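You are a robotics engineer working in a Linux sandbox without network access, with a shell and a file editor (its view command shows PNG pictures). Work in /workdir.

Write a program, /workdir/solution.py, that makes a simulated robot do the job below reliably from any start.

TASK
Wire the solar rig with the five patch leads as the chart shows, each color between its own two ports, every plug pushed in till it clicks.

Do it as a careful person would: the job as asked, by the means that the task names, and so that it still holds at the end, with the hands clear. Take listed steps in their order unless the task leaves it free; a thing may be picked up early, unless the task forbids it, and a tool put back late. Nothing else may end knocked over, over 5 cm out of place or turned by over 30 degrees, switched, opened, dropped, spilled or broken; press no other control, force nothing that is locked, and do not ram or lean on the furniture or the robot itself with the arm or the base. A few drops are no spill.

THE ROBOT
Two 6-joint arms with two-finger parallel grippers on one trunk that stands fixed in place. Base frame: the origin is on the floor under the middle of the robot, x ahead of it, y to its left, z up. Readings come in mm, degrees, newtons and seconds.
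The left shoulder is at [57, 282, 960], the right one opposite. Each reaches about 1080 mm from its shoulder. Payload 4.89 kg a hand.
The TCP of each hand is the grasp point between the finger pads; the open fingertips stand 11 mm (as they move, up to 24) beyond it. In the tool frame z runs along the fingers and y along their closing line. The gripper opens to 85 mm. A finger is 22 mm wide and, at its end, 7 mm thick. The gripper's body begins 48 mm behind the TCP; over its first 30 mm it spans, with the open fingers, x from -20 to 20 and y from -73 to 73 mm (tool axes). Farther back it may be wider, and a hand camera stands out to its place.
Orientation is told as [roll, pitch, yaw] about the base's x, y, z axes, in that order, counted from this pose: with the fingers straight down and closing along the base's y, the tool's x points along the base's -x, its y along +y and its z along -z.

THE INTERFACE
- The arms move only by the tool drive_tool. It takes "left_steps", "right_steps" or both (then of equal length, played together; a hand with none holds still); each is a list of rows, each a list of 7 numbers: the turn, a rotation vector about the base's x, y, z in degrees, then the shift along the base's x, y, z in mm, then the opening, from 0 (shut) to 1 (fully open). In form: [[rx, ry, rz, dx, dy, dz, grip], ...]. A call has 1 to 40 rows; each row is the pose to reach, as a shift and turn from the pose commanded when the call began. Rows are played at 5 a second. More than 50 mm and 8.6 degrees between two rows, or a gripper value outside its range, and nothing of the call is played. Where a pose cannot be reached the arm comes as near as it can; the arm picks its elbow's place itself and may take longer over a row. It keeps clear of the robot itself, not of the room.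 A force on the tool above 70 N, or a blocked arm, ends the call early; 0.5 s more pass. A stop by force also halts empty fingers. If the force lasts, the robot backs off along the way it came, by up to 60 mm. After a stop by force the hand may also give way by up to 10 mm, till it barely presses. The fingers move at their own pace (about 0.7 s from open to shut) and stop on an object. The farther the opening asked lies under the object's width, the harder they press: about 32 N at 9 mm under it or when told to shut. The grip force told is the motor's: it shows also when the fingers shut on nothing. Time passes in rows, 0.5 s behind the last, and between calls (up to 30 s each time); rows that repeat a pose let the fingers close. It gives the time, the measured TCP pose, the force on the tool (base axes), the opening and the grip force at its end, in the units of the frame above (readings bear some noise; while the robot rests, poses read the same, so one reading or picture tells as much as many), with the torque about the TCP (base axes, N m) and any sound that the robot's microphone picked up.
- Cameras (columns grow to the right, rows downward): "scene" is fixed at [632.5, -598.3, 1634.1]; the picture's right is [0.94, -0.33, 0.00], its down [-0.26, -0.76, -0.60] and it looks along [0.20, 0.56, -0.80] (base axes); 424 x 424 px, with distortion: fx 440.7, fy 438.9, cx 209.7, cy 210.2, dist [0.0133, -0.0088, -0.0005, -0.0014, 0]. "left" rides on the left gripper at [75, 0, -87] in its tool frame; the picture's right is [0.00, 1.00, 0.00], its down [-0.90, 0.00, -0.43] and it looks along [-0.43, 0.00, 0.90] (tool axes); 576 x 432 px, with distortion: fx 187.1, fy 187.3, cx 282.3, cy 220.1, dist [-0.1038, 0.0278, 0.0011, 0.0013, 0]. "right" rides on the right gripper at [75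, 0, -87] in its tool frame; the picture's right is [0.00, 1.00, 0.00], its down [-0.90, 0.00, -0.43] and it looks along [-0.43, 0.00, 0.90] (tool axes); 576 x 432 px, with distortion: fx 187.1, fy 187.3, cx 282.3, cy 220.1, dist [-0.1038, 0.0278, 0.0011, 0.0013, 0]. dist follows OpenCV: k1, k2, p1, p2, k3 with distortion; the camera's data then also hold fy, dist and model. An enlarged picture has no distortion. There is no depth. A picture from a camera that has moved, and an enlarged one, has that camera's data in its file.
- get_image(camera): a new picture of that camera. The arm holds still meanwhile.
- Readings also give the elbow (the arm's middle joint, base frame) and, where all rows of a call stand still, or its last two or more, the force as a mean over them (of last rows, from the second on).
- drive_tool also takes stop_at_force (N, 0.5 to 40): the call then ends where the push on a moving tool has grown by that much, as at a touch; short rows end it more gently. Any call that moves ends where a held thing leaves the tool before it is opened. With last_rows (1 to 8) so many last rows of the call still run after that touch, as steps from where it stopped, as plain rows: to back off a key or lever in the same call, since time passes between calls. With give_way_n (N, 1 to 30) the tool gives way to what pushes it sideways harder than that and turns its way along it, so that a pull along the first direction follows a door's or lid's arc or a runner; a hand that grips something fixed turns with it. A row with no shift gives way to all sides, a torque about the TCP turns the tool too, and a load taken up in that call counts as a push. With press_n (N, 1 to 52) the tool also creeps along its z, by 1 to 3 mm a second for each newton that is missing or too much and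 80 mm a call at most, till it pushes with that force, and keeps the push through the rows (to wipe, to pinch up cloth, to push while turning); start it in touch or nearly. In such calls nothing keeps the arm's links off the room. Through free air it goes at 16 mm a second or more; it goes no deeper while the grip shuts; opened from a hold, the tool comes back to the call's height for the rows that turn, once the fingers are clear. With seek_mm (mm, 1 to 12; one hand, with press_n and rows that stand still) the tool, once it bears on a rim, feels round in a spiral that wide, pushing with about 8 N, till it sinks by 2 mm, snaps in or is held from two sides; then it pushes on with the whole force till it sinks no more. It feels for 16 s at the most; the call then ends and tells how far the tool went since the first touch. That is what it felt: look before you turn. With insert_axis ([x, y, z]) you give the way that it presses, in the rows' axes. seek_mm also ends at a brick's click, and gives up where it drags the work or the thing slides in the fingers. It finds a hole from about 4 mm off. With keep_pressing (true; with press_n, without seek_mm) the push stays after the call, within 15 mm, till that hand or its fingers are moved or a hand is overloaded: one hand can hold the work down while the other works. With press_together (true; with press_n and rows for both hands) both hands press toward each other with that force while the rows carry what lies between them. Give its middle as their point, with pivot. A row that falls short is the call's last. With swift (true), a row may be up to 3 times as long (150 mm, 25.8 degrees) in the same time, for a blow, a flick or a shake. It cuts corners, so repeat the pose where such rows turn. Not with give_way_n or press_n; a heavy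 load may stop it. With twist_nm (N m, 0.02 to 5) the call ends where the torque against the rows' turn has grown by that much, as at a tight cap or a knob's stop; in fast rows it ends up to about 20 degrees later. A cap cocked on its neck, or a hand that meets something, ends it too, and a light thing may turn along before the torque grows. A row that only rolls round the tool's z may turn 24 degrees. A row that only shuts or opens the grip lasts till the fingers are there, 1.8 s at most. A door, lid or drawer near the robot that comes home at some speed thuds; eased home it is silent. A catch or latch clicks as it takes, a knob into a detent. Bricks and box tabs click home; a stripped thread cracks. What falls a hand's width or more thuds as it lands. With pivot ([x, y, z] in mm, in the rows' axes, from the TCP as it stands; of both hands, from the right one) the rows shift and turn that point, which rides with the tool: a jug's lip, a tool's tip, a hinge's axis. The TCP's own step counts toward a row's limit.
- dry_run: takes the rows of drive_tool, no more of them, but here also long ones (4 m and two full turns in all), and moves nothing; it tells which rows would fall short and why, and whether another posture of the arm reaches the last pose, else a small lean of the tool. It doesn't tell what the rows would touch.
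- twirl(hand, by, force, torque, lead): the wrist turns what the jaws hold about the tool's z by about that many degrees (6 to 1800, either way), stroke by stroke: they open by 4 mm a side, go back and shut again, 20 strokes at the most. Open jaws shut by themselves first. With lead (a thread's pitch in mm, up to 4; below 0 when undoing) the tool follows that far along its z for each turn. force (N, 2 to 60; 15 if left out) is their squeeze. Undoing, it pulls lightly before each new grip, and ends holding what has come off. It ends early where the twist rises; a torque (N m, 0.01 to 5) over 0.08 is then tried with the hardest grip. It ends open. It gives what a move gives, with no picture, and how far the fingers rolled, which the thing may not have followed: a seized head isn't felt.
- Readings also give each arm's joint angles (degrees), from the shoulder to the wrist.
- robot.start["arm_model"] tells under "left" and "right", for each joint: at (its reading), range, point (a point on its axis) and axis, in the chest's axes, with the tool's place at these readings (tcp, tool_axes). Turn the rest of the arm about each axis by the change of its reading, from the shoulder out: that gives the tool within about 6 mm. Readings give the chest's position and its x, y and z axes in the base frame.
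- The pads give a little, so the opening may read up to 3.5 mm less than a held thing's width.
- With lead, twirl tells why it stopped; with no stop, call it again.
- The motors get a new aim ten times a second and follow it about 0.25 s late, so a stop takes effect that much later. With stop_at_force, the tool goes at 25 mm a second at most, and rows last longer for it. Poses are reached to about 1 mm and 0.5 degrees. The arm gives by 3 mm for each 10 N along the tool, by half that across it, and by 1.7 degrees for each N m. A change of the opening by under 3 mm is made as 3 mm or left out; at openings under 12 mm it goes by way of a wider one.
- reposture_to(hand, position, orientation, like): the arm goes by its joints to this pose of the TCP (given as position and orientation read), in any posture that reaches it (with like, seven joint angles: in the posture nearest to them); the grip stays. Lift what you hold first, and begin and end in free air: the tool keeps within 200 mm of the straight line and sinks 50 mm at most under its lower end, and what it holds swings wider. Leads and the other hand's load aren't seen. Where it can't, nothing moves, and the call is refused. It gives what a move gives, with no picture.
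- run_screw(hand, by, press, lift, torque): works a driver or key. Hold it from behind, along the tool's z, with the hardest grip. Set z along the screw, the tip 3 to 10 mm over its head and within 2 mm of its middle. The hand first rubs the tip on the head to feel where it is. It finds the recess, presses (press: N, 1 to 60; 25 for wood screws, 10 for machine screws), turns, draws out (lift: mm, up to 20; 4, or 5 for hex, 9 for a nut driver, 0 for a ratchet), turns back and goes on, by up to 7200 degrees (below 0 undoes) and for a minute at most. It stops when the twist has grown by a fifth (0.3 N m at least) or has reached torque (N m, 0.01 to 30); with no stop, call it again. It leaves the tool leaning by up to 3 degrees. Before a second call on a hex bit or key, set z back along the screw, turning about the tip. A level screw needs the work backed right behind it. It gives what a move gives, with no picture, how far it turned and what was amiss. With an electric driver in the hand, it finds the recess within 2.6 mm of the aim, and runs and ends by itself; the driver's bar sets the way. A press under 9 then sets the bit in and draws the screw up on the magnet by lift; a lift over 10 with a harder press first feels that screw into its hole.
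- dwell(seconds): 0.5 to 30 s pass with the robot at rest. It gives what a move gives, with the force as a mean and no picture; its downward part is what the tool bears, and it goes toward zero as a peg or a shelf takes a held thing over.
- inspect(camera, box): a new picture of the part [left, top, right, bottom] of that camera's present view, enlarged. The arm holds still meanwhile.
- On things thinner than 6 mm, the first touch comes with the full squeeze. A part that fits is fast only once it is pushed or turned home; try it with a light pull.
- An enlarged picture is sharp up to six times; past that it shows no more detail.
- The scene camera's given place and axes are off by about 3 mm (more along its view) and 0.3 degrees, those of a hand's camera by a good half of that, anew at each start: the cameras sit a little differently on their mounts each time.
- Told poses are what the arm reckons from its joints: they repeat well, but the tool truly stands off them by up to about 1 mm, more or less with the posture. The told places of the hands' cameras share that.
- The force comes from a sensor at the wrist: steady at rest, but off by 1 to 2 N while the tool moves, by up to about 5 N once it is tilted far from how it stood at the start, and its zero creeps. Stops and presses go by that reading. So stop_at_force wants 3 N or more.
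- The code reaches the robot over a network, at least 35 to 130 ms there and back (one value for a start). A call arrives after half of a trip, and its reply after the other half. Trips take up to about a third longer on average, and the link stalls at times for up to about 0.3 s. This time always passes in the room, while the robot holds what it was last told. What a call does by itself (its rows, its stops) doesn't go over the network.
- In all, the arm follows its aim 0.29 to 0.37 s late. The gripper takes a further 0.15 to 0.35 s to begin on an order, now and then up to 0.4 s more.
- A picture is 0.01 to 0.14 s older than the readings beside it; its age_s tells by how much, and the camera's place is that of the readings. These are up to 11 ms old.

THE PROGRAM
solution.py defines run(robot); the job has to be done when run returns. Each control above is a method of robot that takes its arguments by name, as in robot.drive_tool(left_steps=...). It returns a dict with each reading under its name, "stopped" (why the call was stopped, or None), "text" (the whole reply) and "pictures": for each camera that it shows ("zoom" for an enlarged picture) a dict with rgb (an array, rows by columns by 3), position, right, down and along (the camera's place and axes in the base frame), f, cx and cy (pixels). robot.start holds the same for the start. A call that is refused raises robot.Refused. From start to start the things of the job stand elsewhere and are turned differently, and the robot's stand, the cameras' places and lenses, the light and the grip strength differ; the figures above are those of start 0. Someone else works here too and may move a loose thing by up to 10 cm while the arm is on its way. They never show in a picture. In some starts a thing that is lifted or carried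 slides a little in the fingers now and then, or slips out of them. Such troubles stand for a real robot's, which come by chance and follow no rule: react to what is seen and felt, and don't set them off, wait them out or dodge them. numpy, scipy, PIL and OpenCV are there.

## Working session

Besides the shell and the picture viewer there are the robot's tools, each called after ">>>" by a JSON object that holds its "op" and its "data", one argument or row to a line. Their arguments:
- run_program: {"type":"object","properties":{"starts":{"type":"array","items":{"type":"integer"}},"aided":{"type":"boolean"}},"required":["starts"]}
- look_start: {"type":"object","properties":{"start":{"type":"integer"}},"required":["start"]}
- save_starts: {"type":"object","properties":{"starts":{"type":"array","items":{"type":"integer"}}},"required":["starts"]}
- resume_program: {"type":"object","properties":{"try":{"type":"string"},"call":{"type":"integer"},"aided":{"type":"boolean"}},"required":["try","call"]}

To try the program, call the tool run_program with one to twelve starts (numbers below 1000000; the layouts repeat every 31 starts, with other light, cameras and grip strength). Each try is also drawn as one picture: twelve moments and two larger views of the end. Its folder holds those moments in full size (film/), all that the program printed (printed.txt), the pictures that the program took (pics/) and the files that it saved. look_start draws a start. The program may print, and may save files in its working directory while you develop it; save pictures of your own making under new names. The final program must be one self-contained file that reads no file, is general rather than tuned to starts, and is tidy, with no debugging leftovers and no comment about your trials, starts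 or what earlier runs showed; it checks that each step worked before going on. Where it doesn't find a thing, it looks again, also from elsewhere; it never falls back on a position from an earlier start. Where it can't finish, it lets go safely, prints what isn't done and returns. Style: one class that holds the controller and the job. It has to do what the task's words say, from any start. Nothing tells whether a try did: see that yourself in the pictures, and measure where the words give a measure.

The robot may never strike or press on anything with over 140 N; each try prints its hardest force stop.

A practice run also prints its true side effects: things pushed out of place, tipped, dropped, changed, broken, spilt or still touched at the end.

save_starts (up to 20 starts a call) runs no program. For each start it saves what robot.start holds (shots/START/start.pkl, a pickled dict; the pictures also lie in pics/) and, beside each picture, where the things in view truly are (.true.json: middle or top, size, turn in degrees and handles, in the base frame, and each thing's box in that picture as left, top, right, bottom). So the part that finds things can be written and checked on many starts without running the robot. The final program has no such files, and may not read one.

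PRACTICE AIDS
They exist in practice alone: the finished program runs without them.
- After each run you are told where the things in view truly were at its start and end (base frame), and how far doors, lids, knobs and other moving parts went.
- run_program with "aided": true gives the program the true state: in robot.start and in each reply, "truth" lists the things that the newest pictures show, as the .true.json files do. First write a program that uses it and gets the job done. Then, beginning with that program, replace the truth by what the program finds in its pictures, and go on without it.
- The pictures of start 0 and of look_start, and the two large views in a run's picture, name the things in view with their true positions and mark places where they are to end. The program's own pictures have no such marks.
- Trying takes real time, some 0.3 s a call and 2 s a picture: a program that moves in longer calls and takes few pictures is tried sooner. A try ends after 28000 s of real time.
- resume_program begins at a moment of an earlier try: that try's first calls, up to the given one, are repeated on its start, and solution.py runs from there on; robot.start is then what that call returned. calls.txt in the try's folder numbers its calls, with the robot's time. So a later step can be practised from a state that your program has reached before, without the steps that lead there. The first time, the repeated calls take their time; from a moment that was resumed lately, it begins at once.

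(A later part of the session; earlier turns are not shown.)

```bash
cd /workdir && ls && wc -l main.py solution.py && sed -n 1,330p main.py
```

```text
lib0.py
lib1.py
main.py
main_v1.py
main_v2.py
mont.py
pics
rp.py
runs
shots
solution.py
start0
stats.py
t1.py
t2.py
t3.py
t4.py
t5.py
t6.py
t7.py
t8.py
t9.py
v
  924 main.py
  924 solution.py
 1848 total
"""Wires the solar rig: ten plugs, found by sight, each pushed into its port till it clicks.

Lengths are mm, angles degrees, forces N.  Poses are 4 x 4 matrices, in these frames:
  rig   origin midway along the row of ports; x into the devices, y to the left, z up
  plug  origin in the middle of its body; x toward the metal tip, z up
A step that does not work out raises RuntimeError; the job then lets go and looks again.
"""
from collections import namedtuple

import cv2
import numpy as np
from numpy.linalg import inv, norm
from scipy.ndimage import distance_transform_edt, gaussian_filter, map_coordinates
from scipy.optimize import least_squares
from scipy.spatial.transform import Rotation

Picture = namedtuple("Picture", "rgb pose f center dist")
Shape = namedtuple("Shape", "width height tip hole")
Job = namedtuple("Job", "plug port covered")

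JACK = Shape(13, 13, 10, (6.7, 6.7))
LAN = Shape(15, 13, 13, (12.9, 9.2))
USB = Shape(17, 11, 9, (13.2, 5.7))
BODY, BOOT = 14, 24         # from a plug's middle to its body's ends and to its boot's end
CORD = 4                    # a cord's thickness

# The chart: each color's kind of plug and its two ports, the left one first.
CHART = {
    "yellow": (JACK, "SOLAR OUT", "REGULATOR PANEL"),
    "red": (JACK, "BATTERY DC", "REGULATOR BATTERY"),
    "purple": (JACK, "REGULATOR LOAD", "ROUTER POWER"),
    "blue": (LAN, "ROUTER LAN", "CAMERA LAN"),
    "green": (USB, "ROUTER USB", "LOGGER USB"),
}
SHAPE_OF = {color: row[0] for color, row in CHART.items()}
COLOR_OF = {port: color for color, row in CHART.items() for port in row[1:]}

# The rig: where the ports lie along it, and the colored fronts by which it is found.
PORT_Y = {"SOLAR OUT": 350, "BATTERY DC": 245, "REGULATOR PANEL": 150, "REGULATOR BATTERY": 100,
          "REGULATOR LOAD": 50, "ROUTER POWER": -50, "ROUTER LAN": -100, "ROUTER USB": -150,
          "CAMERA LAN": -245, "LOGGER USB": -350}
PORT_HEIGHT = 36
RIG_HALF_LENGTH = 390
FRONTS = {"blue": (209, 281), "green": (26, 174), "orange": (-384, -316)}

# Middle and half width of each hue, with the bench taken as grey.
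HUES = {"yellow": (54, 15), "red": (357, 17), "purple": (264, 19), "blue": (223, 19),
        "green": (142, 30), "orange": (26, 14)}
BENCH_TINT = np.array([1.0, 0.95, 0.83])

SIDES = {"left": 1, "right": -1}
FINGER = 24                 # from the TCP to the tips of nearly shut fingers
LEAN = 12                   # the hand leans back by this, to stay clear of the devices
ARM_STIFFNESS = 3.6         # N per mm
MAX_SETBACKS = 7            # a port is given up after so many failed tries
X, Y, Z = np.eye(3)
P, R = np.s_[:3, 3], np.s_[:3, :3]      # a pose's place and its axes


def dbg(*items):
    with open("log.txt", "a") as file:
        print(*[np.round(v, 1 if np.ndim(v) else 2) if isinstance(v, (float, np.ndarray, np.floating)) else v for v in items], file=file)


# -------------------------------------------------------------------- geometry

def frame(place, axes):
    matrix = np.eye(4)
    matrix[P], matrix[R] = place, axes
    return matrix


def pose(x=0.0, y=0.0, z=0.0, roll=0.0, pitch=0.0, yaw=0.0):
    return frame([x, y, z], Rotation.from_euler("xyz", [roll, pitch, yaw], True).as_matrix())


def tool_pose(*args, **kwargs):
    """A pose of the tool, its angles counted from fingers straight down."""
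    return pose(*args, **kwargs) @ pose(pitch=180)


def shifted(start, by):
    return frame(start[P] + by, start[R])


def nudged(start, x):
    """A pose shifted by x[:3] and turned by the rotation vector x[3:], in its own axes."""
    return start @ frame(x[:3], Rotation.from_rotvec(x[3:], True).as_matrix())


def angles(matrix):
    return Rotation.from_matrix(matrix[R]).as_euler("xyz", True)


def apply(matrix, points):
    return matrix[P] + np.asarray(points, float) @ matrix[R].T


def unit(v):
    return v / norm(v, axis=-1, keepdims=True)


def cone(x0, r0, x1, r1):
    t = np.linspace(0, 2 * np.pi, 40, endpoint=False)
    return np.concatenate([np.stack([np.full(40, x), r * np.cos(t), r * np.sin(t)], -1)
                           for x, r in ((x0, r0), (x1, r1))])


def plug_hulls(shape):
    """Surface points of a plug's convex parts: rounded body, boot and the start of the cord."""
    a, b = np.meshgrid(*[np.linspace(0, np.pi / 2, 7)] * 2)
    corner = 3 * np.stack([np.cos(a) * np.cos(b), np.cos(a) * np.sin(b), np.sin(a)], -1)
    corner = corner.reshape(-1, 3) + [BODY - 3, shape.width / 2 - 3, shape.height / 2 - 3]
    body = [corner * [i, j, k] for i in (-1, 1) for j in (-1, 1) for k in (-1, 1)]
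    return (np.concatenate(body), cone(-BODY, 4.5, -BOOT, 3.0),
            cone(-BOOT, CORD / 2, -BOOT - 12, CORD / 2))


# -------------------------------------------------------------------- vision

def project(pic, points):
    local = apply(inv(pic.pose), points)
    depth = np.maximum(local[..., 2], 1.0)
    x, y = np.clip(local[..., 0] / depth, -3, 3), np.clip(local[..., 1] / depth, -3, 3)
    k1, k2, p1, p2, k3 = pic.dist
    r2 = x * x + y * y
    gain = 1 + r2 * (k1 + r2 * (k2 + r2 * k3))
    bent = [x * gain + 2 * p1 * x * y + p2 * (r2 + 2 * x * x),
            y * gain + p1 * (r2 + 2 * y * y) + 2 * p2 * x * y]
    return np.stack(bent, -1) * pic.f + pic.center


def sample(pic, image, points):
    """The image's values where a grid of points appears in the picture."""
    uv = project(pic, points).astype(np.float32)
    return cv2.remap(image, uv[..., 0], uv[..., 1], cv2.INTER_LINEAR)


def color_share(rgb, color):
    """How surely each pixel has this color, from 0 to 1."""
    rgb = cv2.GaussianBlur(rgb, (0, 0), 0.65)
    hue = cv2.cvtColor(rgb / 255, cv2.COLOR_RGB2HSV)[..., 0]
    middle, half = HUES[color]
    off = abs((hue - middle + 180) % 360 - 180)
    high, low = rgb.max(-1), rgb.min(-1)
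    saturation = (high - low) / (high + 12)
    return np.clip((saturation - 0.2) / 0.25, 0, 1) * np.clip((1.3 - off / half) / 0.6, 0, 1)


def match_rig(pic, height):
    """The rig's pose that lays its colored fronts best on the picture, and how well."""
    probes = {}
    for color, (right, left) in FRONTS.items():
        ys = np.linspace(right + 6, left - 6, 5)
        on = [(0, y, z) for y in ys for z in (-27, -12)]
        off = [(-14, y, -PORT_HEIGHT) for y in ys]
        off += [(-2, y, -30) for y in (right - 14, left + 14) for _ in range(2)]
        probes[color] = np.array(on), np.array(off)
    shares = {color: color_share(pic.rgb, color) for color in FRONTS}
    best, score = np.array([850.0, 0, 0]), 0
    for span, step, blur in ((240, 12, 2.4), (21, 3, 1.0)):
        shifts = np.arange(-span, span + 1, step)
        xs, ys = np.meshgrid(best[0] + shifts, best[1] + shifts)
        places = np.stack([xs, ys, 0 * xs + height], -1).reshape(-1, 1, 3)
        soft = {color: cv2.GaussianBlur(share, (0, 0), blur) for color, share in shares.items()}
        results = []
        for yaw in best[2] + shifts / 6:
            scores = 0
            for color, (on, off) in probes.items():
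                for sign, points in ((1, on), (-1, off)):
                    spots = places + apply(pose(yaw=yaw), points)
                    scores = scores + sign * sample(pic, soft[color], spots).mean(1) / len(probes)
            results.append((scores.max(), *places[scores.argmax(), 0, :2], yaw))
        score, *best = max(results)
    return pose(best[0], best[1], height, yaw=best[2]), score


def find_port(pic, expected, shape, search):
    """Finds a port's light rim on the devices' front, near the expected pose; None if unseen."""
    step, (a, b) = 0.1, np.array(shape.hole) / 2

    def grid(margin):
        ny, nz = round((a + 1 + margin) / step), round((b + 1 + margin) / step)
        return np.meshgrid(np.arange(-ny, ny + 1) * step, np.arange(-nz, nz + 1) * step)

    y, z = grid(0)
    out = np.hypot(y, z) - a if shape is JACK else np.maximum(abs(y) - a, abs(z) - b)
    pixel = norm(expected[P] - pic.pose[P]) / pic.f[0]
    rim = gaussian_filter(np.float32((out > 0) & (out < 0.7)), 0.9 * pixel / step)
    y, z = grid(search)
    front = sample(pic, pic.rgb.min(-1), apply(expected, np.stack([0 * y, y, z], -1)))
    grain = np.float32(np.cos(37 * y + 53 * z))     # keeps a blank front from matching
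    match = cv2.matchTemplate(front + grain, rim, cv2.TM_CCOEFF_NORMED, mask=np.float32(out < 0.4))
    match = np.nan_to_num(match, posinf=0, neginf=0)
    row, column = np.unravel_index(match.argmax(), match.shape)
    if match.max() < 0.8:
        return None
    return apply(expected, [0, column * step - search, row * step - search])


def outline(pic, plug, points, gap):
    """Points evenly spaced along a convex part's silhouette, their outward normals, its polygon."""
    uv = project(pic, apply(plug, points)).astype(np.float32)
    order = cv2.convexHull(uv, returnPoints=False)[:, 0]
    order = np.append(order, order[0])
    sides = np.diff(uv[order], axis=0)
    run = np.r_[0, np.cumsum(norm(sides, axis=1))]
    at = np.arange(0, run[-1] - 1e-3, gap)
    side = np.searchsorted(run, at, side="right") - 1
    part = ((at - run[side]) / (run[side + 1] - run[side]))[:, None]
    spots = points[order[side]] * (1 - part) + points[order[side + 1]] * part
    normals = unit(sides[side][:, ::-1] * [1, -1])
    normals *= np.sign(((uv[order[side]] - uv.mean(0)) * normals).sum(1))[:, None]
    return spots, normals, uv[order]


def color_edges(pic, share, uv, normals, reach, width):
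    """How far along each normal the color ends, in pixels, and whether it ends there at all."""
    def along(image, offsets):
        at = uv[:, None] + offsets[..., None] * normals[:, None]
        return map_coordinates(image, [at[..., 1], at[..., 0]], order=1, cval=np.nan)

    k = int(2 * width)
    t = np.arange(-reach - width, reach + width + 0.01, 0.5)
    total = np.pad(np.cumsum(along(share, t[None]), 1), ((0, 0), (1, 0)))
    drop = np.nan_to_num(2 * total[:, k:-k] - total[:, :-2 * k] - total[:, 2 * k:]) / k
    t = t[k:len(t) - k + 1] - 0.25
    best = (drop * (1 - 0.3 * (t / reach) ** 2)).argmax(1)
    across = t[best, None] + np.arange(-3, 3.01, 0.25)
    rgb = np.nan_to_num(np.stack([along(pic.rgb[..., i], across) for i in range(3)], -1))
    inner, outer = rgb[:, :3].mean(1, keepdims=True), rgb[:, -3:].mean(1, keepdims=True)
    mix = ((rgb - outer) * (inner - outer)).sum(-1) / (((inner - outer) ** 2).sum(-1) + 1e-6)
    return t[best] + (np.clip(mix, 0, 1).mean(1) - 0.5) * 6.25, drop[np.arange(len(uv)), best] > 0.5


def fit_plug(pic, color, guess, spread, held=False):
    """Fits a plug's outline to a picture; gives its pose and the part of the outline that agrees.

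    spread is the doubt in the guess along and about its axes.  The flanks of a held plug are
    left out, since the pads mirror its color.
    """
    hulls, share = plug_hulls(SHAPE_OF[color]), color_share(pic.rgb, color)
    scale = pic.f[0] / max(apply(inv(pic.pose), guess[P])[2], 30)
    x, spread = np.zeros(6), np.asarray(spread, float)
    for reach in (3, 3, 1.5, 0.7, 0.4):
        plug = nudged(guess, x)
        parts = [outline(pic, plug, hull, gap * scale) for hull, gap in zip(hulls, (0.6, 0.3, 9))]
        spots, normals = [], []
        for part in parts[:2]:
            keep = np.all([[cv2.pointPolygonTest(other[2], tuple(uv), True) < -0.35 * scale
                            for uv in project(pic, apply(plug, part[0]))]
                           for other in parts if other is not part], 0)
            if held:
                keep &= (part[0][:, 0] < 3.2 - BODY) | (part[0][:, 0] > BODY - 2.4)
            spots.append(part[0][keep])
            normals.append(part[1][keep])
        spots, normals = np.concatenate(spots), np.concatenate(normals)
        uv = project(pic, apply(plug, spots))
        offsets, found = color_edges(pic, share, uv, normals, max(reach * scale, 2),
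                                     max(0.4 * scale, 2))
        edges = uv + offsets[:, None] * normals

        def misses(x):
            gaps = project(pic, apply(nudged(guess, x), spots)) - edges
            return (gaps * normals).sum(1)[found] / scale

        def costs(x):
            miss = misses(x) / (reach / 4)
            return np.r_[np.sign(miss) * np.sqrt(np.log1p(miss ** 2)) * reach / 1.2, x / spread]

        x = least_squares(costs, x, x_scale=spread, max_nfev=25).x
    return nudged(guess, x), (abs(misses(x)) < 0.3).sum() / max(len(spots), 1)


def merge_fits(pics, plugs):
    """One pose from fits in several pictures, each of them trusted least along its line of sight."""
    rays = [unit(plug[P] - pic.pose[P]) for pic, plug in zip(pics, plugs)]
    weights = [np.eye(3) - 0.92 * np.outer(ray, ray) for ray in rays]
    place = inv(sum(weights)) @ sum(weight @ plug[P] for weight, plug in zip(weights, plugs))
    return frame(place, Rotation.from_matrix([plug[R] for plug in plugs]).mean().as_matrix())


def trace_cord(share, start, heading, length):
    """Follows a cord on a map of its color, bridging gaps; gives a point for every 5 mm."""
    turns = np.radians([-20, -12, -5, 0, 5, 12, 20])
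    soft = cv2.GaussianBlur(np.float32(share), (0, 0), 1.2)
    paths, headings, scores = np.array([[start]], float), np.radians([heading]), np.zeros(1)
    for _ in range(length // 5):
        parents = np.repeat(np.arange(len(paths)), len(turns))
        headings = (headings[:, None] + turns).ravel()
        ends = paths[parents, -1] + 5 * np.stack([np.cos(headings), np.sin(headings)], -1)
        scores = (scores[:, None] - 1.5 * turns ** 2).ravel()
        scores += map_coordinates(soft, ends.T[::-1], order=1)
        order = np.argsort(-scores)
        cells = np.round(np.c_[ends / 1.5, headings / 0.15])[order]
        keep = order[np.sort(np.unique(cells, axis=0, return_index=True)[1])[:300]]
        paths = np.concatenate([paths[parents[keep]], ends[keep, None]], 1)
        headings, scores = headings[keep], scores[keep]
    return paths[0]


class SolarRigJob:
    """Drives the two arms, one at a time, and does the wiring."""

    def __init__(self, robot):
        self.robot = robot
        self.now = dict(robot.start)
        self.hand = "right"
        self.grips = dict.fromkeys(SIDES, 1.0)
        self.tints = dict.fromkeys((*SIDES, "scene"), BENCH_TINT)
        self.mount_errors = dict.fromkeys(self.tints, np.zeros(6))
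        self.lenses = {}            # each hand's camera, in its tool's frame
        for hand in SIDES:
            told = self.picture(robot.start["pictures"][hand], hand)
            self.lenses[hand] = told._replace(pose=inv(self.tool(hand)) @ told.pose)
        self.rigs = {}              # the rig's pose as each hand has measured it
        self.seated = set()         # the ports whose plugs have clicked
        self.setbacks = dict.fromkeys(PORT_Y, 0)
        self.holding = None         # the color in the fingers
        self.held = None            # the held plug's pose in the tool's frame ...
        self.held_looks = None      # ... and the same as the camera alone makes it out
        self.clicked = False

    # ---------------------------------------------------------------- arms

    def read(self, name, hand=None):
        return np.array(self.now[f"{hand or self.hand}_{name}"], float)

    def tool(self, hand=None):
        return tool_pose(*self.read("position", hand), *self.read("orientation", hand))
```

```bash
cd /workdir && sed -n 330,640p main.py
```

```text
        return tool_pose(*self.read("position", hand), *self.read("orientation", hand))

    @property
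    def rig(self):
        return self.rigs[self.hand]

    def on_rig(self, point):
        return apply(inv(self.rig), point)

    def port(self, name):
        return self.rig @ pose(y=PORT_Y[name])

    def offset(self, goal, hand=None):
        """The turn and the shift that bring a tool to a pose."""
        here = self.tool(hand)
        return np.r_[Rotation.from_matrix(goal[R] @ here[R].T).as_rotvec(True), goal[P] - here[P]]

    def play(self, steps, opening=None, **options):
        """Plays turns and shifts with the working hand; gives why it was stopped, if it was."""
        grip = self.grips[self.hand] if opening is None else opening / 85
        rows = [[*map(float, step), grip] for step in steps]
        try:
            self.now = self.robot.drive_tool(**{f"{self.hand}_steps": rows}, **options)
        except self.robot.Refused as refusal:
            raise RuntimeError(f"a move was refused: {refusal}") from refusal
        self.grips[self.hand] = grip
        self.clicked |= any(sound in str(self.now.get("heard")) for sound in ("snap", "click"))
        if self.now.get("heard") or (self.now["stopped"] and options.get("stop_at_force") != 4): dbg("   heard/stopped", self.now["clock"], self.now.get("heard"), self.now["stopped"])
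        return self.now["stopped"]

    def reaches(self, hand, goals):
        """Whether a hand can go through these poses."""
        rows = [[*self.offset(goal, hand).tolist(), 1.0] for goal in goals]
        try:
            return "fall short" not in self.robot.dry_run(**{f"{hand}_steps": rows})["text"]
        except self.robot.Refused:
            return False

    def steps_to(self, goal, step):
        way = self.offset(goal)
        count = max(norm(way[3:]) / step, norm(way[:3]) / min(8, step / 4), 1)
        return np.linspace(0, way, min(int(np.ceil(count)), 40) + 1)[1:]

    def move(self, goal, opening=None, step=45, limit=None):
        """Goes straight to a pose; with a limit, slowly and against no more than that force."""
        options = {"stop_at_force": limit} if limit else {}
        stopped = self.play(self.steps_to(goal, step), opening, **options)
        if stopped or norm(self.tool()[P] - goal[P]) > 12:
            raise RuntimeError(f"the {self.hand} hand fell short: {stopped or 'out of reach'}")

    def feel(self, goal):
        """Goes toward a pose till the hand touches something."""
        self.play(self.steps_to(goal, 5), stop_at_force=4)

    def settle(self, goal):
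        """Goes to a nearby pose and corrects what is left."""
        for _ in range(4):
            self.move(goal, step=12)
            if norm(self.tool()[P] - goal[P]) < 0.6:
                return

    def set_opening(self, opening):
        self.play(np.zeros((2, 6)), opening)

    def travel(self, goal, opening=None):
        """Goes to a pose above the work, rising clear of it first."""
        here = self.tool()
        clear = min(goal[2, 3], self.rig[2, 3] + 130) if self.hand in self.rigs else goal[2, 3]
        if here[2, 3] < clear - 15:
            self.move(shifted(here, Z * (clear - here[2, 3])))
        self.move(goal, opening)

    def park(self):
        self.travel(tool_pose(470, 560 * SIDES[self.hand], 1100))

    def use(self, hand):
        if hand != self.hand:
            self.park()
            self.hand = hand

    # ---------------------------------------------------------------- cameras

    def picture(self, data, camera):
        axes = np.column_stack([data["right"], data["down"], data["along"]])
        told = frame(data["position"], Rotation.from_matrix(axes).as_matrix())
        return Picture(np.float32(data["rgb"] / self.tints[camera]),
                       nudged(told, self.mount_errors[camera]),
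                       np.array([data["f"], data.get("fy", data["f"])]),
                       np.array([data["cx"], data["cy"]]), data.get("dist", np.zeros(5)))

    def snapshot(self, camera):
        return self.picture(self.robot.get_image(camera=camera)["pictures"][camera], camera)

    def zoom(self, point, times):
        """An enlarged picture of a point from the working hand's camera."""
        lens = self.lenses[self.hand]
        size = np.array(lens.rgb.shape[1::-1])
        half = size / times / 2
        middle = np.clip(project(lens, apply(inv(self.tool()), point)), half, size - half)
        box = [int(v) for v in (*(middle - half), *(middle + half))]
        reply = self.robot.inspect(camera=self.hand, box=box)
        return self.picture(reply["pictures"]["zoom"], self.hand)

    def view_of_ports(self, y, pitch, yaw=0.0):
        """A tool pose, turned so to the rig, that has this part of it straight before its camera."""
        ahead = apply(self.lenses[self.hand].pose, Z * 235)
        return self.rig @ tool_pose(y=y, pitch=pitch, yaw=yaw) @ pose(*-ahead)

    def hover(self, aim, distance, opening):
        """Brings the camera onto a tool pose's z axis, this far back; leans to stay in reach."""
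        for lean in (0, 8, 16, 24):
            view = aim @ pose(pitch=-lean) @ pose(*(-self.lenses[self.hand].pose[P] - Z * distance))
            if self.reaches(self.hand, [view]):
                return self.travel(view, opening)
        raise RuntimeError(f"the {self.hand} hand cannot get a look there")

    # ---------------------------------------------------------------- finding the rig

    def rough_rigs(self):
        """Rough poses of the rig, as seen from one place after another."""
        for x, y, z in ((600, 0, 1010), (520, 100, 1100), (660, -60, 960)):
            self.travel(tool_pose(x, y * SIDES[self.hand], z, pitch=-28), 85)
            for camera in (self.hand, "scene"):
                rig, score = match_rig(self.snapshot(camera), 776)
                dbg("rig", camera, rig[P], angles(rig)[2], score)
                if score > 0.55:
                    yield rig

    def calibrate(self, rough):
        """Sights ports from several sides; solves for the rig's pose and the camera's mounting."""
        side = SIDES[self.hand]
        self.rigs[self.hand], self.mount_errors[self.hand] = rough, np.zeros(6)
        sightings, x = [], np.zeros(10)
        spread = np.array([30, 30, 10, 4, 1.3, 1.3, 1.3, 0.2, 0.2, 0.2])

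        def rig_at(x):
            return rough @ pose(*x[:3], yaw=x[3])

        def costs(x):
            misses = [(project(pic._replace(pose=nudged(pic.pose, x[4:])), apply(rig_at(x), Y * y))
                       - uv) * 230 / pic.f for pic, y, uv in sightings]
            miss = np.concatenate(misses) / 0.4
            return np.r_[np.sign(miss) * np.sqrt(2 * np.log1p(miss ** 2 / 2)), x / spread]

        for y, pitch, yaw in ((0, -42, 0), (100, -40, 32), (100, -8, 0), (150, -40, -32),
                              (290, -40, -30), (290, -42, 15), (290, -8, 0)):
            view = self.view_of_ports(y * side, pitch, yaw * side)
            if not self.reaches(self.hand, [view]):
                continue
            self.travel(view, 85)
            pic = self.zoom(apply(self.rig, Y * y * side), 3)
            for name, port_y in PORT_Y.items():
                if abs(port_y - y * side) <= 100:
                    search = 5 if len(sightings) > 5 else 15
                    spot = find_port(pic, self.port(name), SHAPE_OF[COLOR_OF[name]], search)
                    if spot is not None:
                        sightings.append((pic, port_y, project(pic, spot)))
            if not sightings:
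                return False
            x = least_squares(costs, x, x_scale=spread).x
            self.rigs[self.hand] = rig_at(x)
        dbg("calib", self.hand, len(sightings), x, self.rig[P], angles(self.rig)[2], np.percentile(abs(costs(x)[:-len(x)]), [50, 90, 100]))
        if len(sightings) < 8 or np.median(abs(costs(x)[:-len(x)])) > 1.2:
            return False
        self.mount_errors[self.hand] = x[4:]
        return True

    def balance_colors(self):
        """Takes the bench in front of the rig as this camera's grey."""
        self.travel(self.rig @ tool_pose(-150, 40 * SIDES[self.hand], 200))
        pic = self.snapshot(self.hand)
        x, y = np.meshgrid(np.arange(-200, -30, 5), np.arange(-300, 300, 5))
        bench = sample(pic, pic.rgb, apply(self.rig, np.stack([x, y, 0 * x - PORT_HEIGHT], -1)))
        tint = np.median(bench.reshape(-1, 3), 0) * self.tints[self.hand]
        self.tints[self.hand] = np.clip(tint / tint[0], BENCH_TINT - 0.12, BENCH_TINT + 0.12)
        dbg("state", self.hand, repr((self.rig.tolist(), self.mount_errors[self.hand].tolist(), self.tints[self.hand].tolist())))

    def survey(self):
        """Finds the rig and measures it with each hand."""
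        self.use("left")
        self.park()
        for hand in SIDES:
            self.use(hand)
            if not any(self.calibrate(rough) for rough in self.rough_rigs()):
                raise RuntimeError("the rig was not found")
            self.balance_colors()

    # ---------------------------------------------------------------- finding plugs

    def color_map(self, pics, color, low, high):
        """A color's share on the level of lying plugs, a pixel a mm, over a range of rig x and y.

        The devices and the plugs that are already in are left out.
        """
        x, y = np.meshgrid(np.arange(low[0], high[0]), np.arange(low[1], high[1]))
        points = apply(self.rig, np.stack([x, y, 0 * x + 6 - PORT_HEIGHT], -1))
        layers = []
        for pic in pics:
            share = color_share(pic.rgb, color)
            for name in self.seated & set(CHART[color][1:]):
                uv = project(pic, apply(self.port(name), cone(0, 12, -BODY - BOOT, 9)))
                cv2.fillConvexPoly(share, cv2.convexHull(np.int32(uv)), 0)
            layers.append(sample(pic, share, points))
        return np.float32(np.max(layers, 0) * ((x < -4) | (abs(y) > RIG_HALF_LENGTH)))

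    def spot_plugs(self, pic, share, shape, low):
        """Poses of what looks like a lying plug on a color map, the likeliest first."""
        share = np.pad(share, 60)
        disk = np.float32(cv2.getStructuringElement(cv2.MORPH_ELLIPSE, (13, 13)))
        wide = np.float32(cv2.getStructuringElement(cv2.MORPH_ELLIPSE, (41, 41)))
        thick = cv2.filter2D(share, -1, disk / disk.sum())
        thick[cv2.filter2D(share, -1, wide / wide.sum()) > 0.6] = 0
        hulls, found = plug_hulls(shape), []
        for _ in range(12):
            row, column = np.unravel_index(thick.argmax(), thick.shape)
            if thick[row, column] < 0.55:
                break
            middle = np.array([column - 60 + low[0], row - 60 + low[1]])
            sight = np.r_[middle, 6 - PORT_HEIGHT] - self.on_rig(pic.pose[P])
            patch, results = share[row - 60:row + 61, column - 60:column + 61], []
            for yaw in range(-180, 180, 6):
                inside = np.zeros((85, 85), np.uint8)
                for hull in hulls:
                    points = apply(pose(yaw=yaw), hull)
                    flat = points[:, :2] - points[:, 2:] * sight[:2] / sight[2]
                    cv2.fillConvexPoly(inside, cv2.convexHull(np.int32((flat + 42) * 16)), 1, shift=4)
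                around = cv2.dilate(inside, np.ones((7, 7))) - inside
                weights = np.float32(inside / inside.sum() - around / around.sum())
                _, score, _, at = cv2.minMaxLoc(cv2.matchTemplate(patch, weights, cv2.TM_CCORR))
                results.append((score, *(middle + at - 18), yaw))
            found.append(max(results))
            cv2.circle(thick, (int(column), int(row)), 16, 0, -1)
        plugs = []
        for score, x, y, yaw in sorted(found, reverse=True):
            plug = self.rig @ pose(x, y, shape.height / 2 - PORT_HEIGHT, yaw=yaw)
            if score > 0.58 and all(norm(plug[P] - other[P]) > 14 for other in plugs):
                plugs.append(plug)
                dbg("   spot", shape.width, score, plug[P][:2], yaw)
        return plugs

    def follow_cord(self, maps, color, plug, low, length):
        """Points along a plug's cord in rig x and y, with the shares of its own and other colors."""
        local = inv(self.rig) @ plug
        start = apply(local, -BOOT * X)[:2] - low
        path = np.r_[np.linspace(local[:2, 3] - low, start, 6)[:-1],
                     trace_cord(maps[color], start, angles(local)[2] + 180, length)]
        fine = np.linspace(path[:-1], path[1:], 5, axis=1)[..., ::-1].T
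        shares = {name: map_coordinates(maps[name], fine, order=1) for name in maps}
        own = shares.pop(color).mean(0)
        return path[:-1] + low, own, np.max(list(shares.values()), (0, 1))

    def overview(self, x, y):
        """Looks over the bench from above a spot; gives each color's jobs."""
        self.travel(self.rig @ tool_pose(x, y * SIDES[self.hand], 260), 85)
        pics = [self.zoom(apply(self.rig, [-150, 260 * side, -PORT_HEIGHT]), 2) for side in (1, -1)]
        low, high = np.array([-340, -600]), np.array([50, 600])
        maps = {color: self.color_map(pics, color, low, high) for color in CHART}
        jobs = {}
        for color in CHART:
            ports = [name for name in CHART[color][1:] if name not in self.seated]
            plugs = self.spot_plugs(pics[0], maps[color], SHAPE_OF[color], low) if ports else []
            plugs = sorted(plugs[:len(ports)], key=lambda plug: -self.on_rig(plug[P])[1])
            if len(plugs) == 1:
                ports.sort(key=lambda name: norm(self.port(name)[P] - plugs[0][P]))
            covers = [self.follow_cord(maps, color, plug, low, 90)[2].max() > 0.5 for plug in plugs]
            jobs[color] = [Job(*job) for job in zip(plugs, ports, covers)]
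        return jobs

    def find_jobs(self):
        """A job for every loose plug; looks from other spots as long as some are not seen."""
        best = dict.fromkeys(CHART, [])
        for x, y in ((-125, 40), (-190, 220), (-190, -60), (-70, 130)):
            for color, jobs in self.overview(x, y).items():
                best[color] = max(best[color], jobs, key=len)
            if sum(map(len, best.values())) + len(self.seated) == len(PORT_Y):
                break
        return [job for jobs in best.values() for job in jobs
                if self.setbacks[job.port] < MAX_SETBACKS]

    def choose(self, jobs):
        """A plug that no other cord lies over, and whose own will not lie over other loose ones."""
        def cost(job):
            others = [apply(inv(self.port(job.port)), other.plug[P])
                      for other in jobs if other is not job]
            crowding = sum(np.exp(-(y / 30) ** 2) * (2 if x > -70 else 1) for x, y, _ in others)
            return crowding + job.covered + 3 * (self.setbacks[job.port] // 4) - PORT_Y[job.port] / 2000
        dbg("covered", [job.port for job in jobs if job.covered])
        return min(jobs, key=cost)

    # ---------------------------------------------------------------- taking a plug

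    @staticmethod
    def grasp_on(plug, shape):
        """The tool's pose with the fingertips on both flanks of a plug, just above its underside."""
        _, pitch, yaw = angles(plug)
        low = 1 - shape.height / 2 + 11 * np.sin(np.radians(LEAN))
        upright = pose(*plug[P], 0, np.clip(pitch, -8, 8), yaw)
        return upright @ tool_pose(-1, 0, low, pitch=-LEAN) @ pose(z=-FINGER)

    def look_closely(self, plug, color):
        """Measures a lying plug, looking along the way that the fingers will take."""
        shape = SHAPE_OF[color]
        for _ in range(3):
            self.hover(self.grasp_on(plug, shape), 215, shape.width + 9)
            pic = self.zoom(plug[P], 4)
            low = np.round(self.on_rig(plug[P])[:2]) - 70
            spotted = self.spot_plugs(pic, self.color_map([pic], color, low, low + 140), shape, low)
            if not spotted:
                break
            guess = min(spotted, key=lambda other: norm(other[P] - plug[P]))
            moved = inv(plug) @ guess
```

```bash
cd /workdir && sed -n 640,940p main.py
```

```text
            moved = inv(plug) @ guess
            plug, agreement = fit_plug(pic, color, guess, [3, 3, 1.5, 4, 3, 8])
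            dbg("close", plug[P], angles(plug), agreement)
            if agreement < 0.5 or self.on_rig(plug[P])[2] > -10:
                break
            if norm(moved[P]) < 20 and abs(angles(moved)[2]) < 25:
                return plug, pic
        raise RuntimeError(f"the {color} plug is not where it was seen")

    def reach_down(self, grasp, beyond):
        """Lowers the open fingers onto a grasp, and up to so much farther to feel for the bench."""
        near_devices = self.on_rig(grasp[P])[0] > -55
        self.move(grasp @ pose(z=-115), limit=8 if near_devices else None)
        self.move(grasp @ pose(z=-50), limit=8 if near_devices else None)
        self.feel(grasp @ pose(z=beyond))
        dbg("touch", apply(inv(self.tool()), grasp[P]))
        if (inv(grasp) @ self.tool())[2, 3] < -5:
            raise RuntimeError("something is in the way of the fingers")

    def grip(self, plug, color):
        """Shuts the fingers on a plug, which they center and square, and notes how it is held."""
        self.holding = color
        self.set_opening(0)
        dbg("width", self.read("width"), self.read("gripper_force"))
        self.check_grip()
        local = inv(self.tool()) @ plug
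        axis = unit(local[:3, 0] * [1, 0, 1])
        self.held = frame(local[P] * [1, 0, 1], np.column_stack([axis, Y, np.cross(axis, Y)]))

    def check_grip(self):
        if abs(self.read("width") - SHAPE_OF[self.holding].width) > 1.5:
            raise RuntimeError(f"the {self.holding} plug is not held by its flanks")

    def sight_held(self, guess):
        """Sees the held plug; gives the picture and the plug's pose in the tool's frame."""
        pic = self.zoom(apply(self.tool() @ guess, X * 6), 5)
        plug, agreement = fit_plug(pic, self.holding, self.tool() @ guess, [3, 1, 3, 0.5, 6, 1], True)
        dbg("held", (inv(self.tool() @ guess) @ plug)[P], angles(inv(self.tool() @ guess) @ plug)[1], agreement)
        if agreement < 0.4:
            raise RuntimeError(f"the {self.holding} plug is not held straight")
        return pic, inv(self.tool()) @ plug

    def take(self, plug, color):
        """Picks out a lying plug and grips it."""
        plug, above = self.look_closely(plug, color)
        self.reach_down(self.grasp_on(plug, SHAPE_OF[color]), 7)
        self.move(self.tool() @ pose(z=-1.5))
        near = self.zoom(apply(plug, -X * 5), 5)
        again, agreement = fit_plug(near, color, plug, [3, 3, 3, 4, 3, 5])
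        dbg("low", (inv(plug) @ again)[P], angles(again), agreement)
        if agreement < 0.4:
            raise RuntimeError(f"the {color} plug is not between the fingers")
        self.grip(merge_fits([above, near], [plug, again]), color)
        self.held_looks = self.sight_held(self.held)[1]

    def draw_out(self, plug, color):
        """Frees a plug that cannot be gripped where it lies, by drawing its cord along."""
        middle = self.on_rig(apply(plug, -X * 90))
        self.hover(self.rig @ tool_pose(min(middle[0], -70), middle[1], -PORT_HEIGHT), 290, 22)
        pic = self.zoom(apply(self.rig, middle), 2)
        low = np.round(middle[:2]) - 160
        maps = {name: self.color_map([pic], name, low, low + 320) for name in CHART}
        path, own, _ = self.follow_cord(maps, color, plug, low, 170)
        others = np.max([maps[name] for name in CHART if name != color], 0)
        room = map_coordinates(distance_transform_edt(others < 0.4), (path - low).T[::-1], order=1)
        spots = [i for i in range(9, len(path) - 3) if own[i - 2:i + 2].min() > 0.6 and path[i, 0] < -60]
        if not spots:
            raise RuntimeError(f"no free stretch of the {color} cord is in sight")
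        i = max(spots, key=lambda i: min(room[i - 2:i + 3].min(), 22) - 0.3 * i)
        onward = unit(path[i + 2] - path[i - 2])
        yaw = (np.degrees(np.arctan2(onward[1], onward[0])) + 90) % 180 - 90
        grasp = self.rig @ tool_pose(*path[i], FINGER - PORT_HEIGHT, yaw=yaw)
        dbg("draw", i, path[i], onward, room[i])
        self.reach_down(grasp, 7)
        self.move(self.tool() @ pose(z=-1))
        self.holding = color
        self.set_opening(0)
        dbg("cord", self.read("width"))
        if not 1 < self.read("width") < CORD + 3:
            raise RuntimeError(f"the {color} cord is not in the fingers")
        self.move(self.tool() @ pose(z=-6))
        self.feel(shifted(self.tool(), self.rig[R] @ np.r_[65 * unit(onward - [0.4, 0]), 0]))
        self.let_go()

    # ---------------------------------------------------------------- plugging in

    def plug_in_hand(self, origin):
        """Where the held plug's middle is in a frame."""
        return (inv(origin) @ self.tool() @ self.held)[P]

    def carry(self, goal):
        """Brings the held plug to a pose: away from the devices, then over the plugs that are in."""
        too_near = self.plug_in_hand(self.rig)[0] + 48
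        if too_near > 0:
            self.move(shifted(self.tool(), Z * 5 - self.rig[:3, 0] * too_near), step=20, limit=12)
        start, end = self.tool(), goal @ inv(self.held)
        above = shifted(end, Z * 24)
        for way in (shifted(start, Z * (above[2, 3] - start[2, 3])), above, end):
            self.move(way, step=20, limit=12)
            self.check_grip()

    def sight_port(self, name):
        """Sees the port and the held plug in one picture; gives the port's pose.

        The plug's place in the fingers is taken anew if it has slid.
        """
        before = self.held_looks
        pic, looks = self.sight_held(before)
        slide, ray = looks[P] - before[P], unit(looks[P] - self.lenses[self.hand].pose[P])
        slip = inv(before) @ looks
        if abs(slide @ ray) > 2.4 or abs(slide @ np.cross(ray, Y)) > 0.7 or abs(angles(slip)[1]) > 2.5:
            dbg("SLIP", slip[P], angles(slip)[1], slide @ ray, slide @ np.cross(ray, Y))
            self.held, self.held_looks = self.held @ slip, looks
        self.held[1, 3] = looks[1, 3]
        fingertips = apply(inv(self.held), Z * FINGER)
        if not -9 < fingertips[0] < 2 or fingertips[2] > 2.5:
            raise RuntimeError(f"the {self.holding} plug has slid too far in the fingers")
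        port = self.port(name)
        spot = find_port(pic, port, SHAPE_OF[self.holding], 4)
        dbg("sight", None if spot is None else apply(inv(port), spot), "tips", fingertips)
        return port if spot is None else frame(spot, port[R])

    def press(self, port, force, rock=0.0, rows=12):
        """Pushes toward a port; rocking up and down about its mouth frees a plug that is canted."""
        turns = rock * np.sin(np.linspace(0, 2 * np.pi, rows + 1)[1:])
        steps = [[*(port[:3, 1] * turn), 0, 0, 0] for turn in turns]
        options = {"pivot": (port[P] - self.tool()[P]).tolist()} if rock else {}
        self.play(steps, press_n=force, insert_axis=port[:3, 0].tolist(), **options)

    def ease(self, port):
        """Takes the push off."""
        push = -self.read("wrist_force") @ port[:3, 0]
        self.play([[0, 0, 0, *(-port[:3, 0] * max(push - 3, 0) / ARM_STIFFNESS)]])

    def push_home(self, port):
        """Pushes the held plug in, harder as needed; tells whether it has clicked."""
        self.clicked = False
        for force, rock in ((21, 0), (25, 3), (31, 3), (38, 4), (45, 4)):
            self.press(port, force, rock, 20 if rock else 14)
            depth = self.plug_in_hand(port)[0] + BODY + SHAPE_OF[self.holding].tip
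            dbg("press", force, self.clicked, depth, (inv(port) @ self.tool() @ self.held)[1:3, 3], self.read("wrist_force") @ port[R], self.read("width"))
            if self.clicked or depth < 2.5:
                break
        if not self.clicked:
            self.ease(port)
        if self.clicked:
            self.press(port, min(force, 28), rows=5)
            dbg("bottom", (inv(port) @ self.tool() @ self.held)[0, 3] + BODY)
            self.ease(port)
        return self.clicked

    def insert(self, name):
        """Lines the held plug up with its port and pushes it home."""
        mouth = -BODY - SHAPE_OF[self.holding].tip
        self.carry(self.port(name) @ pose(mouth - 17))
        for rise in (0, 1.2, -1.2):
            port = self.sight_port(name)
            self.settle(port @ pose(mouth - 3, 0, rise) @ inv(self.held))
            if self.push_home(port):
                self.seated.add(name)
                return
            back = mouth - 17 - self.plug_in_hand(port)[0]
            self.move(shifted(self.tool(), port[:3, 0] * back), step=10)
            self.check_grip()
        raise RuntimeError(f"the plug did not go into {name}")

    def let_go(self):
        self.set_opening(SHAPE_OF[self.holding].width + 10)
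        self.holding = None
        self.move(self.tool() @ pose(z=-60), step=20)

    def recover(self):
        """Lays down what the hand holds and lifts the hand clear."""
        x, _, z = self.on_rig(self.tool()[P])
        if self.holding and self.read("width") > 2 and z > 0:
            self.feel(shifted(self.tool(), self.rig[:3, 0] * min(-90 - x, 0)))
            self.feel(shifted(self.tool(), -Z * (z + 14)))
        if self.holding:
            self.let_go()
        elif z < 70:
            self.move(self.tool() @ pose(z=-60), step=20)

    # ---------------------------------------------------------------- checking

    def sight_in_port(self, name):
        """The pose of the plug in a port, or None if there is none of the right color."""
        color, home = COLOR_OF[name], self.port(name) @ pose(-BODY)
        pic = self.zoom(apply(home, -X * 6), 5)
        fits = [fit_plug(pic, color, home @ pose(-out), [3, 1, 0.1, 1, 1, 1]) for out in (0, 5)]
        plug, agreement = max(fits, key=lambda fit: fit[1])
        dbg("check", name, (inv(home) @ plug)[P], angles(inv(home) @ plug), agreement)
        return plug if agreement > 0.45 and abs((inv(home) @ plug)[1, 3]) < 4 else None

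    def reseat(self, name, plug):
        """Grips a plug that sticks out of its port and pushes it home."""
        color = COLOR_OF[name]
        self.set_opening(SHAPE_OF[color].width + 9)
        self.reach_down(self.grasp_on(plug @ pose(-1), SHAPE_OF[color]), 0)
        self.grip(plug, color)
        if self.push_home(self.port(name)):
            self.seated.add(name)
        self.let_go()

    def check_ports(self):
        """Looks at every port and pushes home what sticks out; tells whether all ten were in."""
        all_in = True
        for hand in sorted(SIDES, key=lambda hand: hand != self.hand):
            self.use(hand)
            for y in (100 * SIDES[hand], 290 * SIDES[hand]):
                for name in (name for name in PORT_Y if abs(PORT_Y[name] - y) <= 60):
                    view = self.view_of_ports(y, -8)
                    if norm(self.offset(view)) > 5:
                        self.travel(view, 85)
                    plug = self.sight_in_port(name)
                    gap = None if plug is None else -self.on_rig(plug[P])[0] - BODY
                    if gap is not None and gap < 2 and name in self.seated:
                        continue
                    all_in = False
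                    dbg("NOT IN", name, gap)
                    if gap is None:
                        self.seated.discard(name)
                    elif self.setbacks[name] < MAX_SETBACKS:
                        self.setbacks[name] += 1
                        self.attempt(self.reseat, name, plug)
        return all_in

    # ---------------------------------------------------------------- the job

    def pick_hand(self, plug, name):
        """A hand that reaches plug and port, else just the plug; the working one if it is as good."""
        shape = SHAPE_OF[COLOR_OF[name]]
        middle = (plug[1, 3] + self.port(name)[1, 3]) / 2 + 30 * SIDES[self.hand]
        hands = sorted(SIDES, key=lambda hand: -SIDES[hand] * middle)
        way = [shifted(self.grasp_on(end, shape), Z * z)
               for end in (plug, self.port(name)) for z in (60, 0, 60)]
        able = (hand for goals in (way, way[:3]) for hand in hands if self.reaches(hand, goals))
        return next(able, hands[0])

    def wire(self, job):
        self.use(self.pick_hand(job.plug, job.port))
        dbg("==", job.port, self.hand, self.now["clock"])
        self.take(job.plug, COLOR_OF[job.port])
        self.insert(job.port)
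        self.let_go()

    def attempt(self, step, *args):
        """Runs a step; if it fails, leaves the hand empty and clear.  Tells whether it worked."""
        try:
            step(*args)
            return True
        except (RuntimeError, self.robot.Refused) as trouble:
            print(f"Setback: {trouble}")
            dbg("HITCH", self.now["clock"], trouble)
            if step != self.recover and self.hand in self.rigs:
                self.attempt(self.recover)
            return False

    def wire_loose_plugs(self):
        while len(self.seated) < len(PORT_Y):
            jobs = self.find_jobs()
            if not jobs:
                return
            job = self.choose(jobs)
            if self.setbacks[job.port] % 3 == 2:
                self.attempt(self.draw_out, job.plug, COLOR_OF[job.port])
            elif self.attempt(self.wire, job):
                continue
            self.setbacks[job.port] += 1

    def wire_rig(self):
        for _ in range(4):
            self.attempt(self.wire_loose_plugs)
            if self.check_ports():
                return

    def run(self):
        if self.attempt(self.survey):
            self.attempt(self.wire_rig)
        self.attempt(self.park)
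        missing = [name for name in PORT_Y if name not in self.seated]
        print("Not done: no plug clicked into " + ", ".join(missing) if missing else "All ten plugs are in.")


def run(robot):
    SolarRigJob(robot).run()
```

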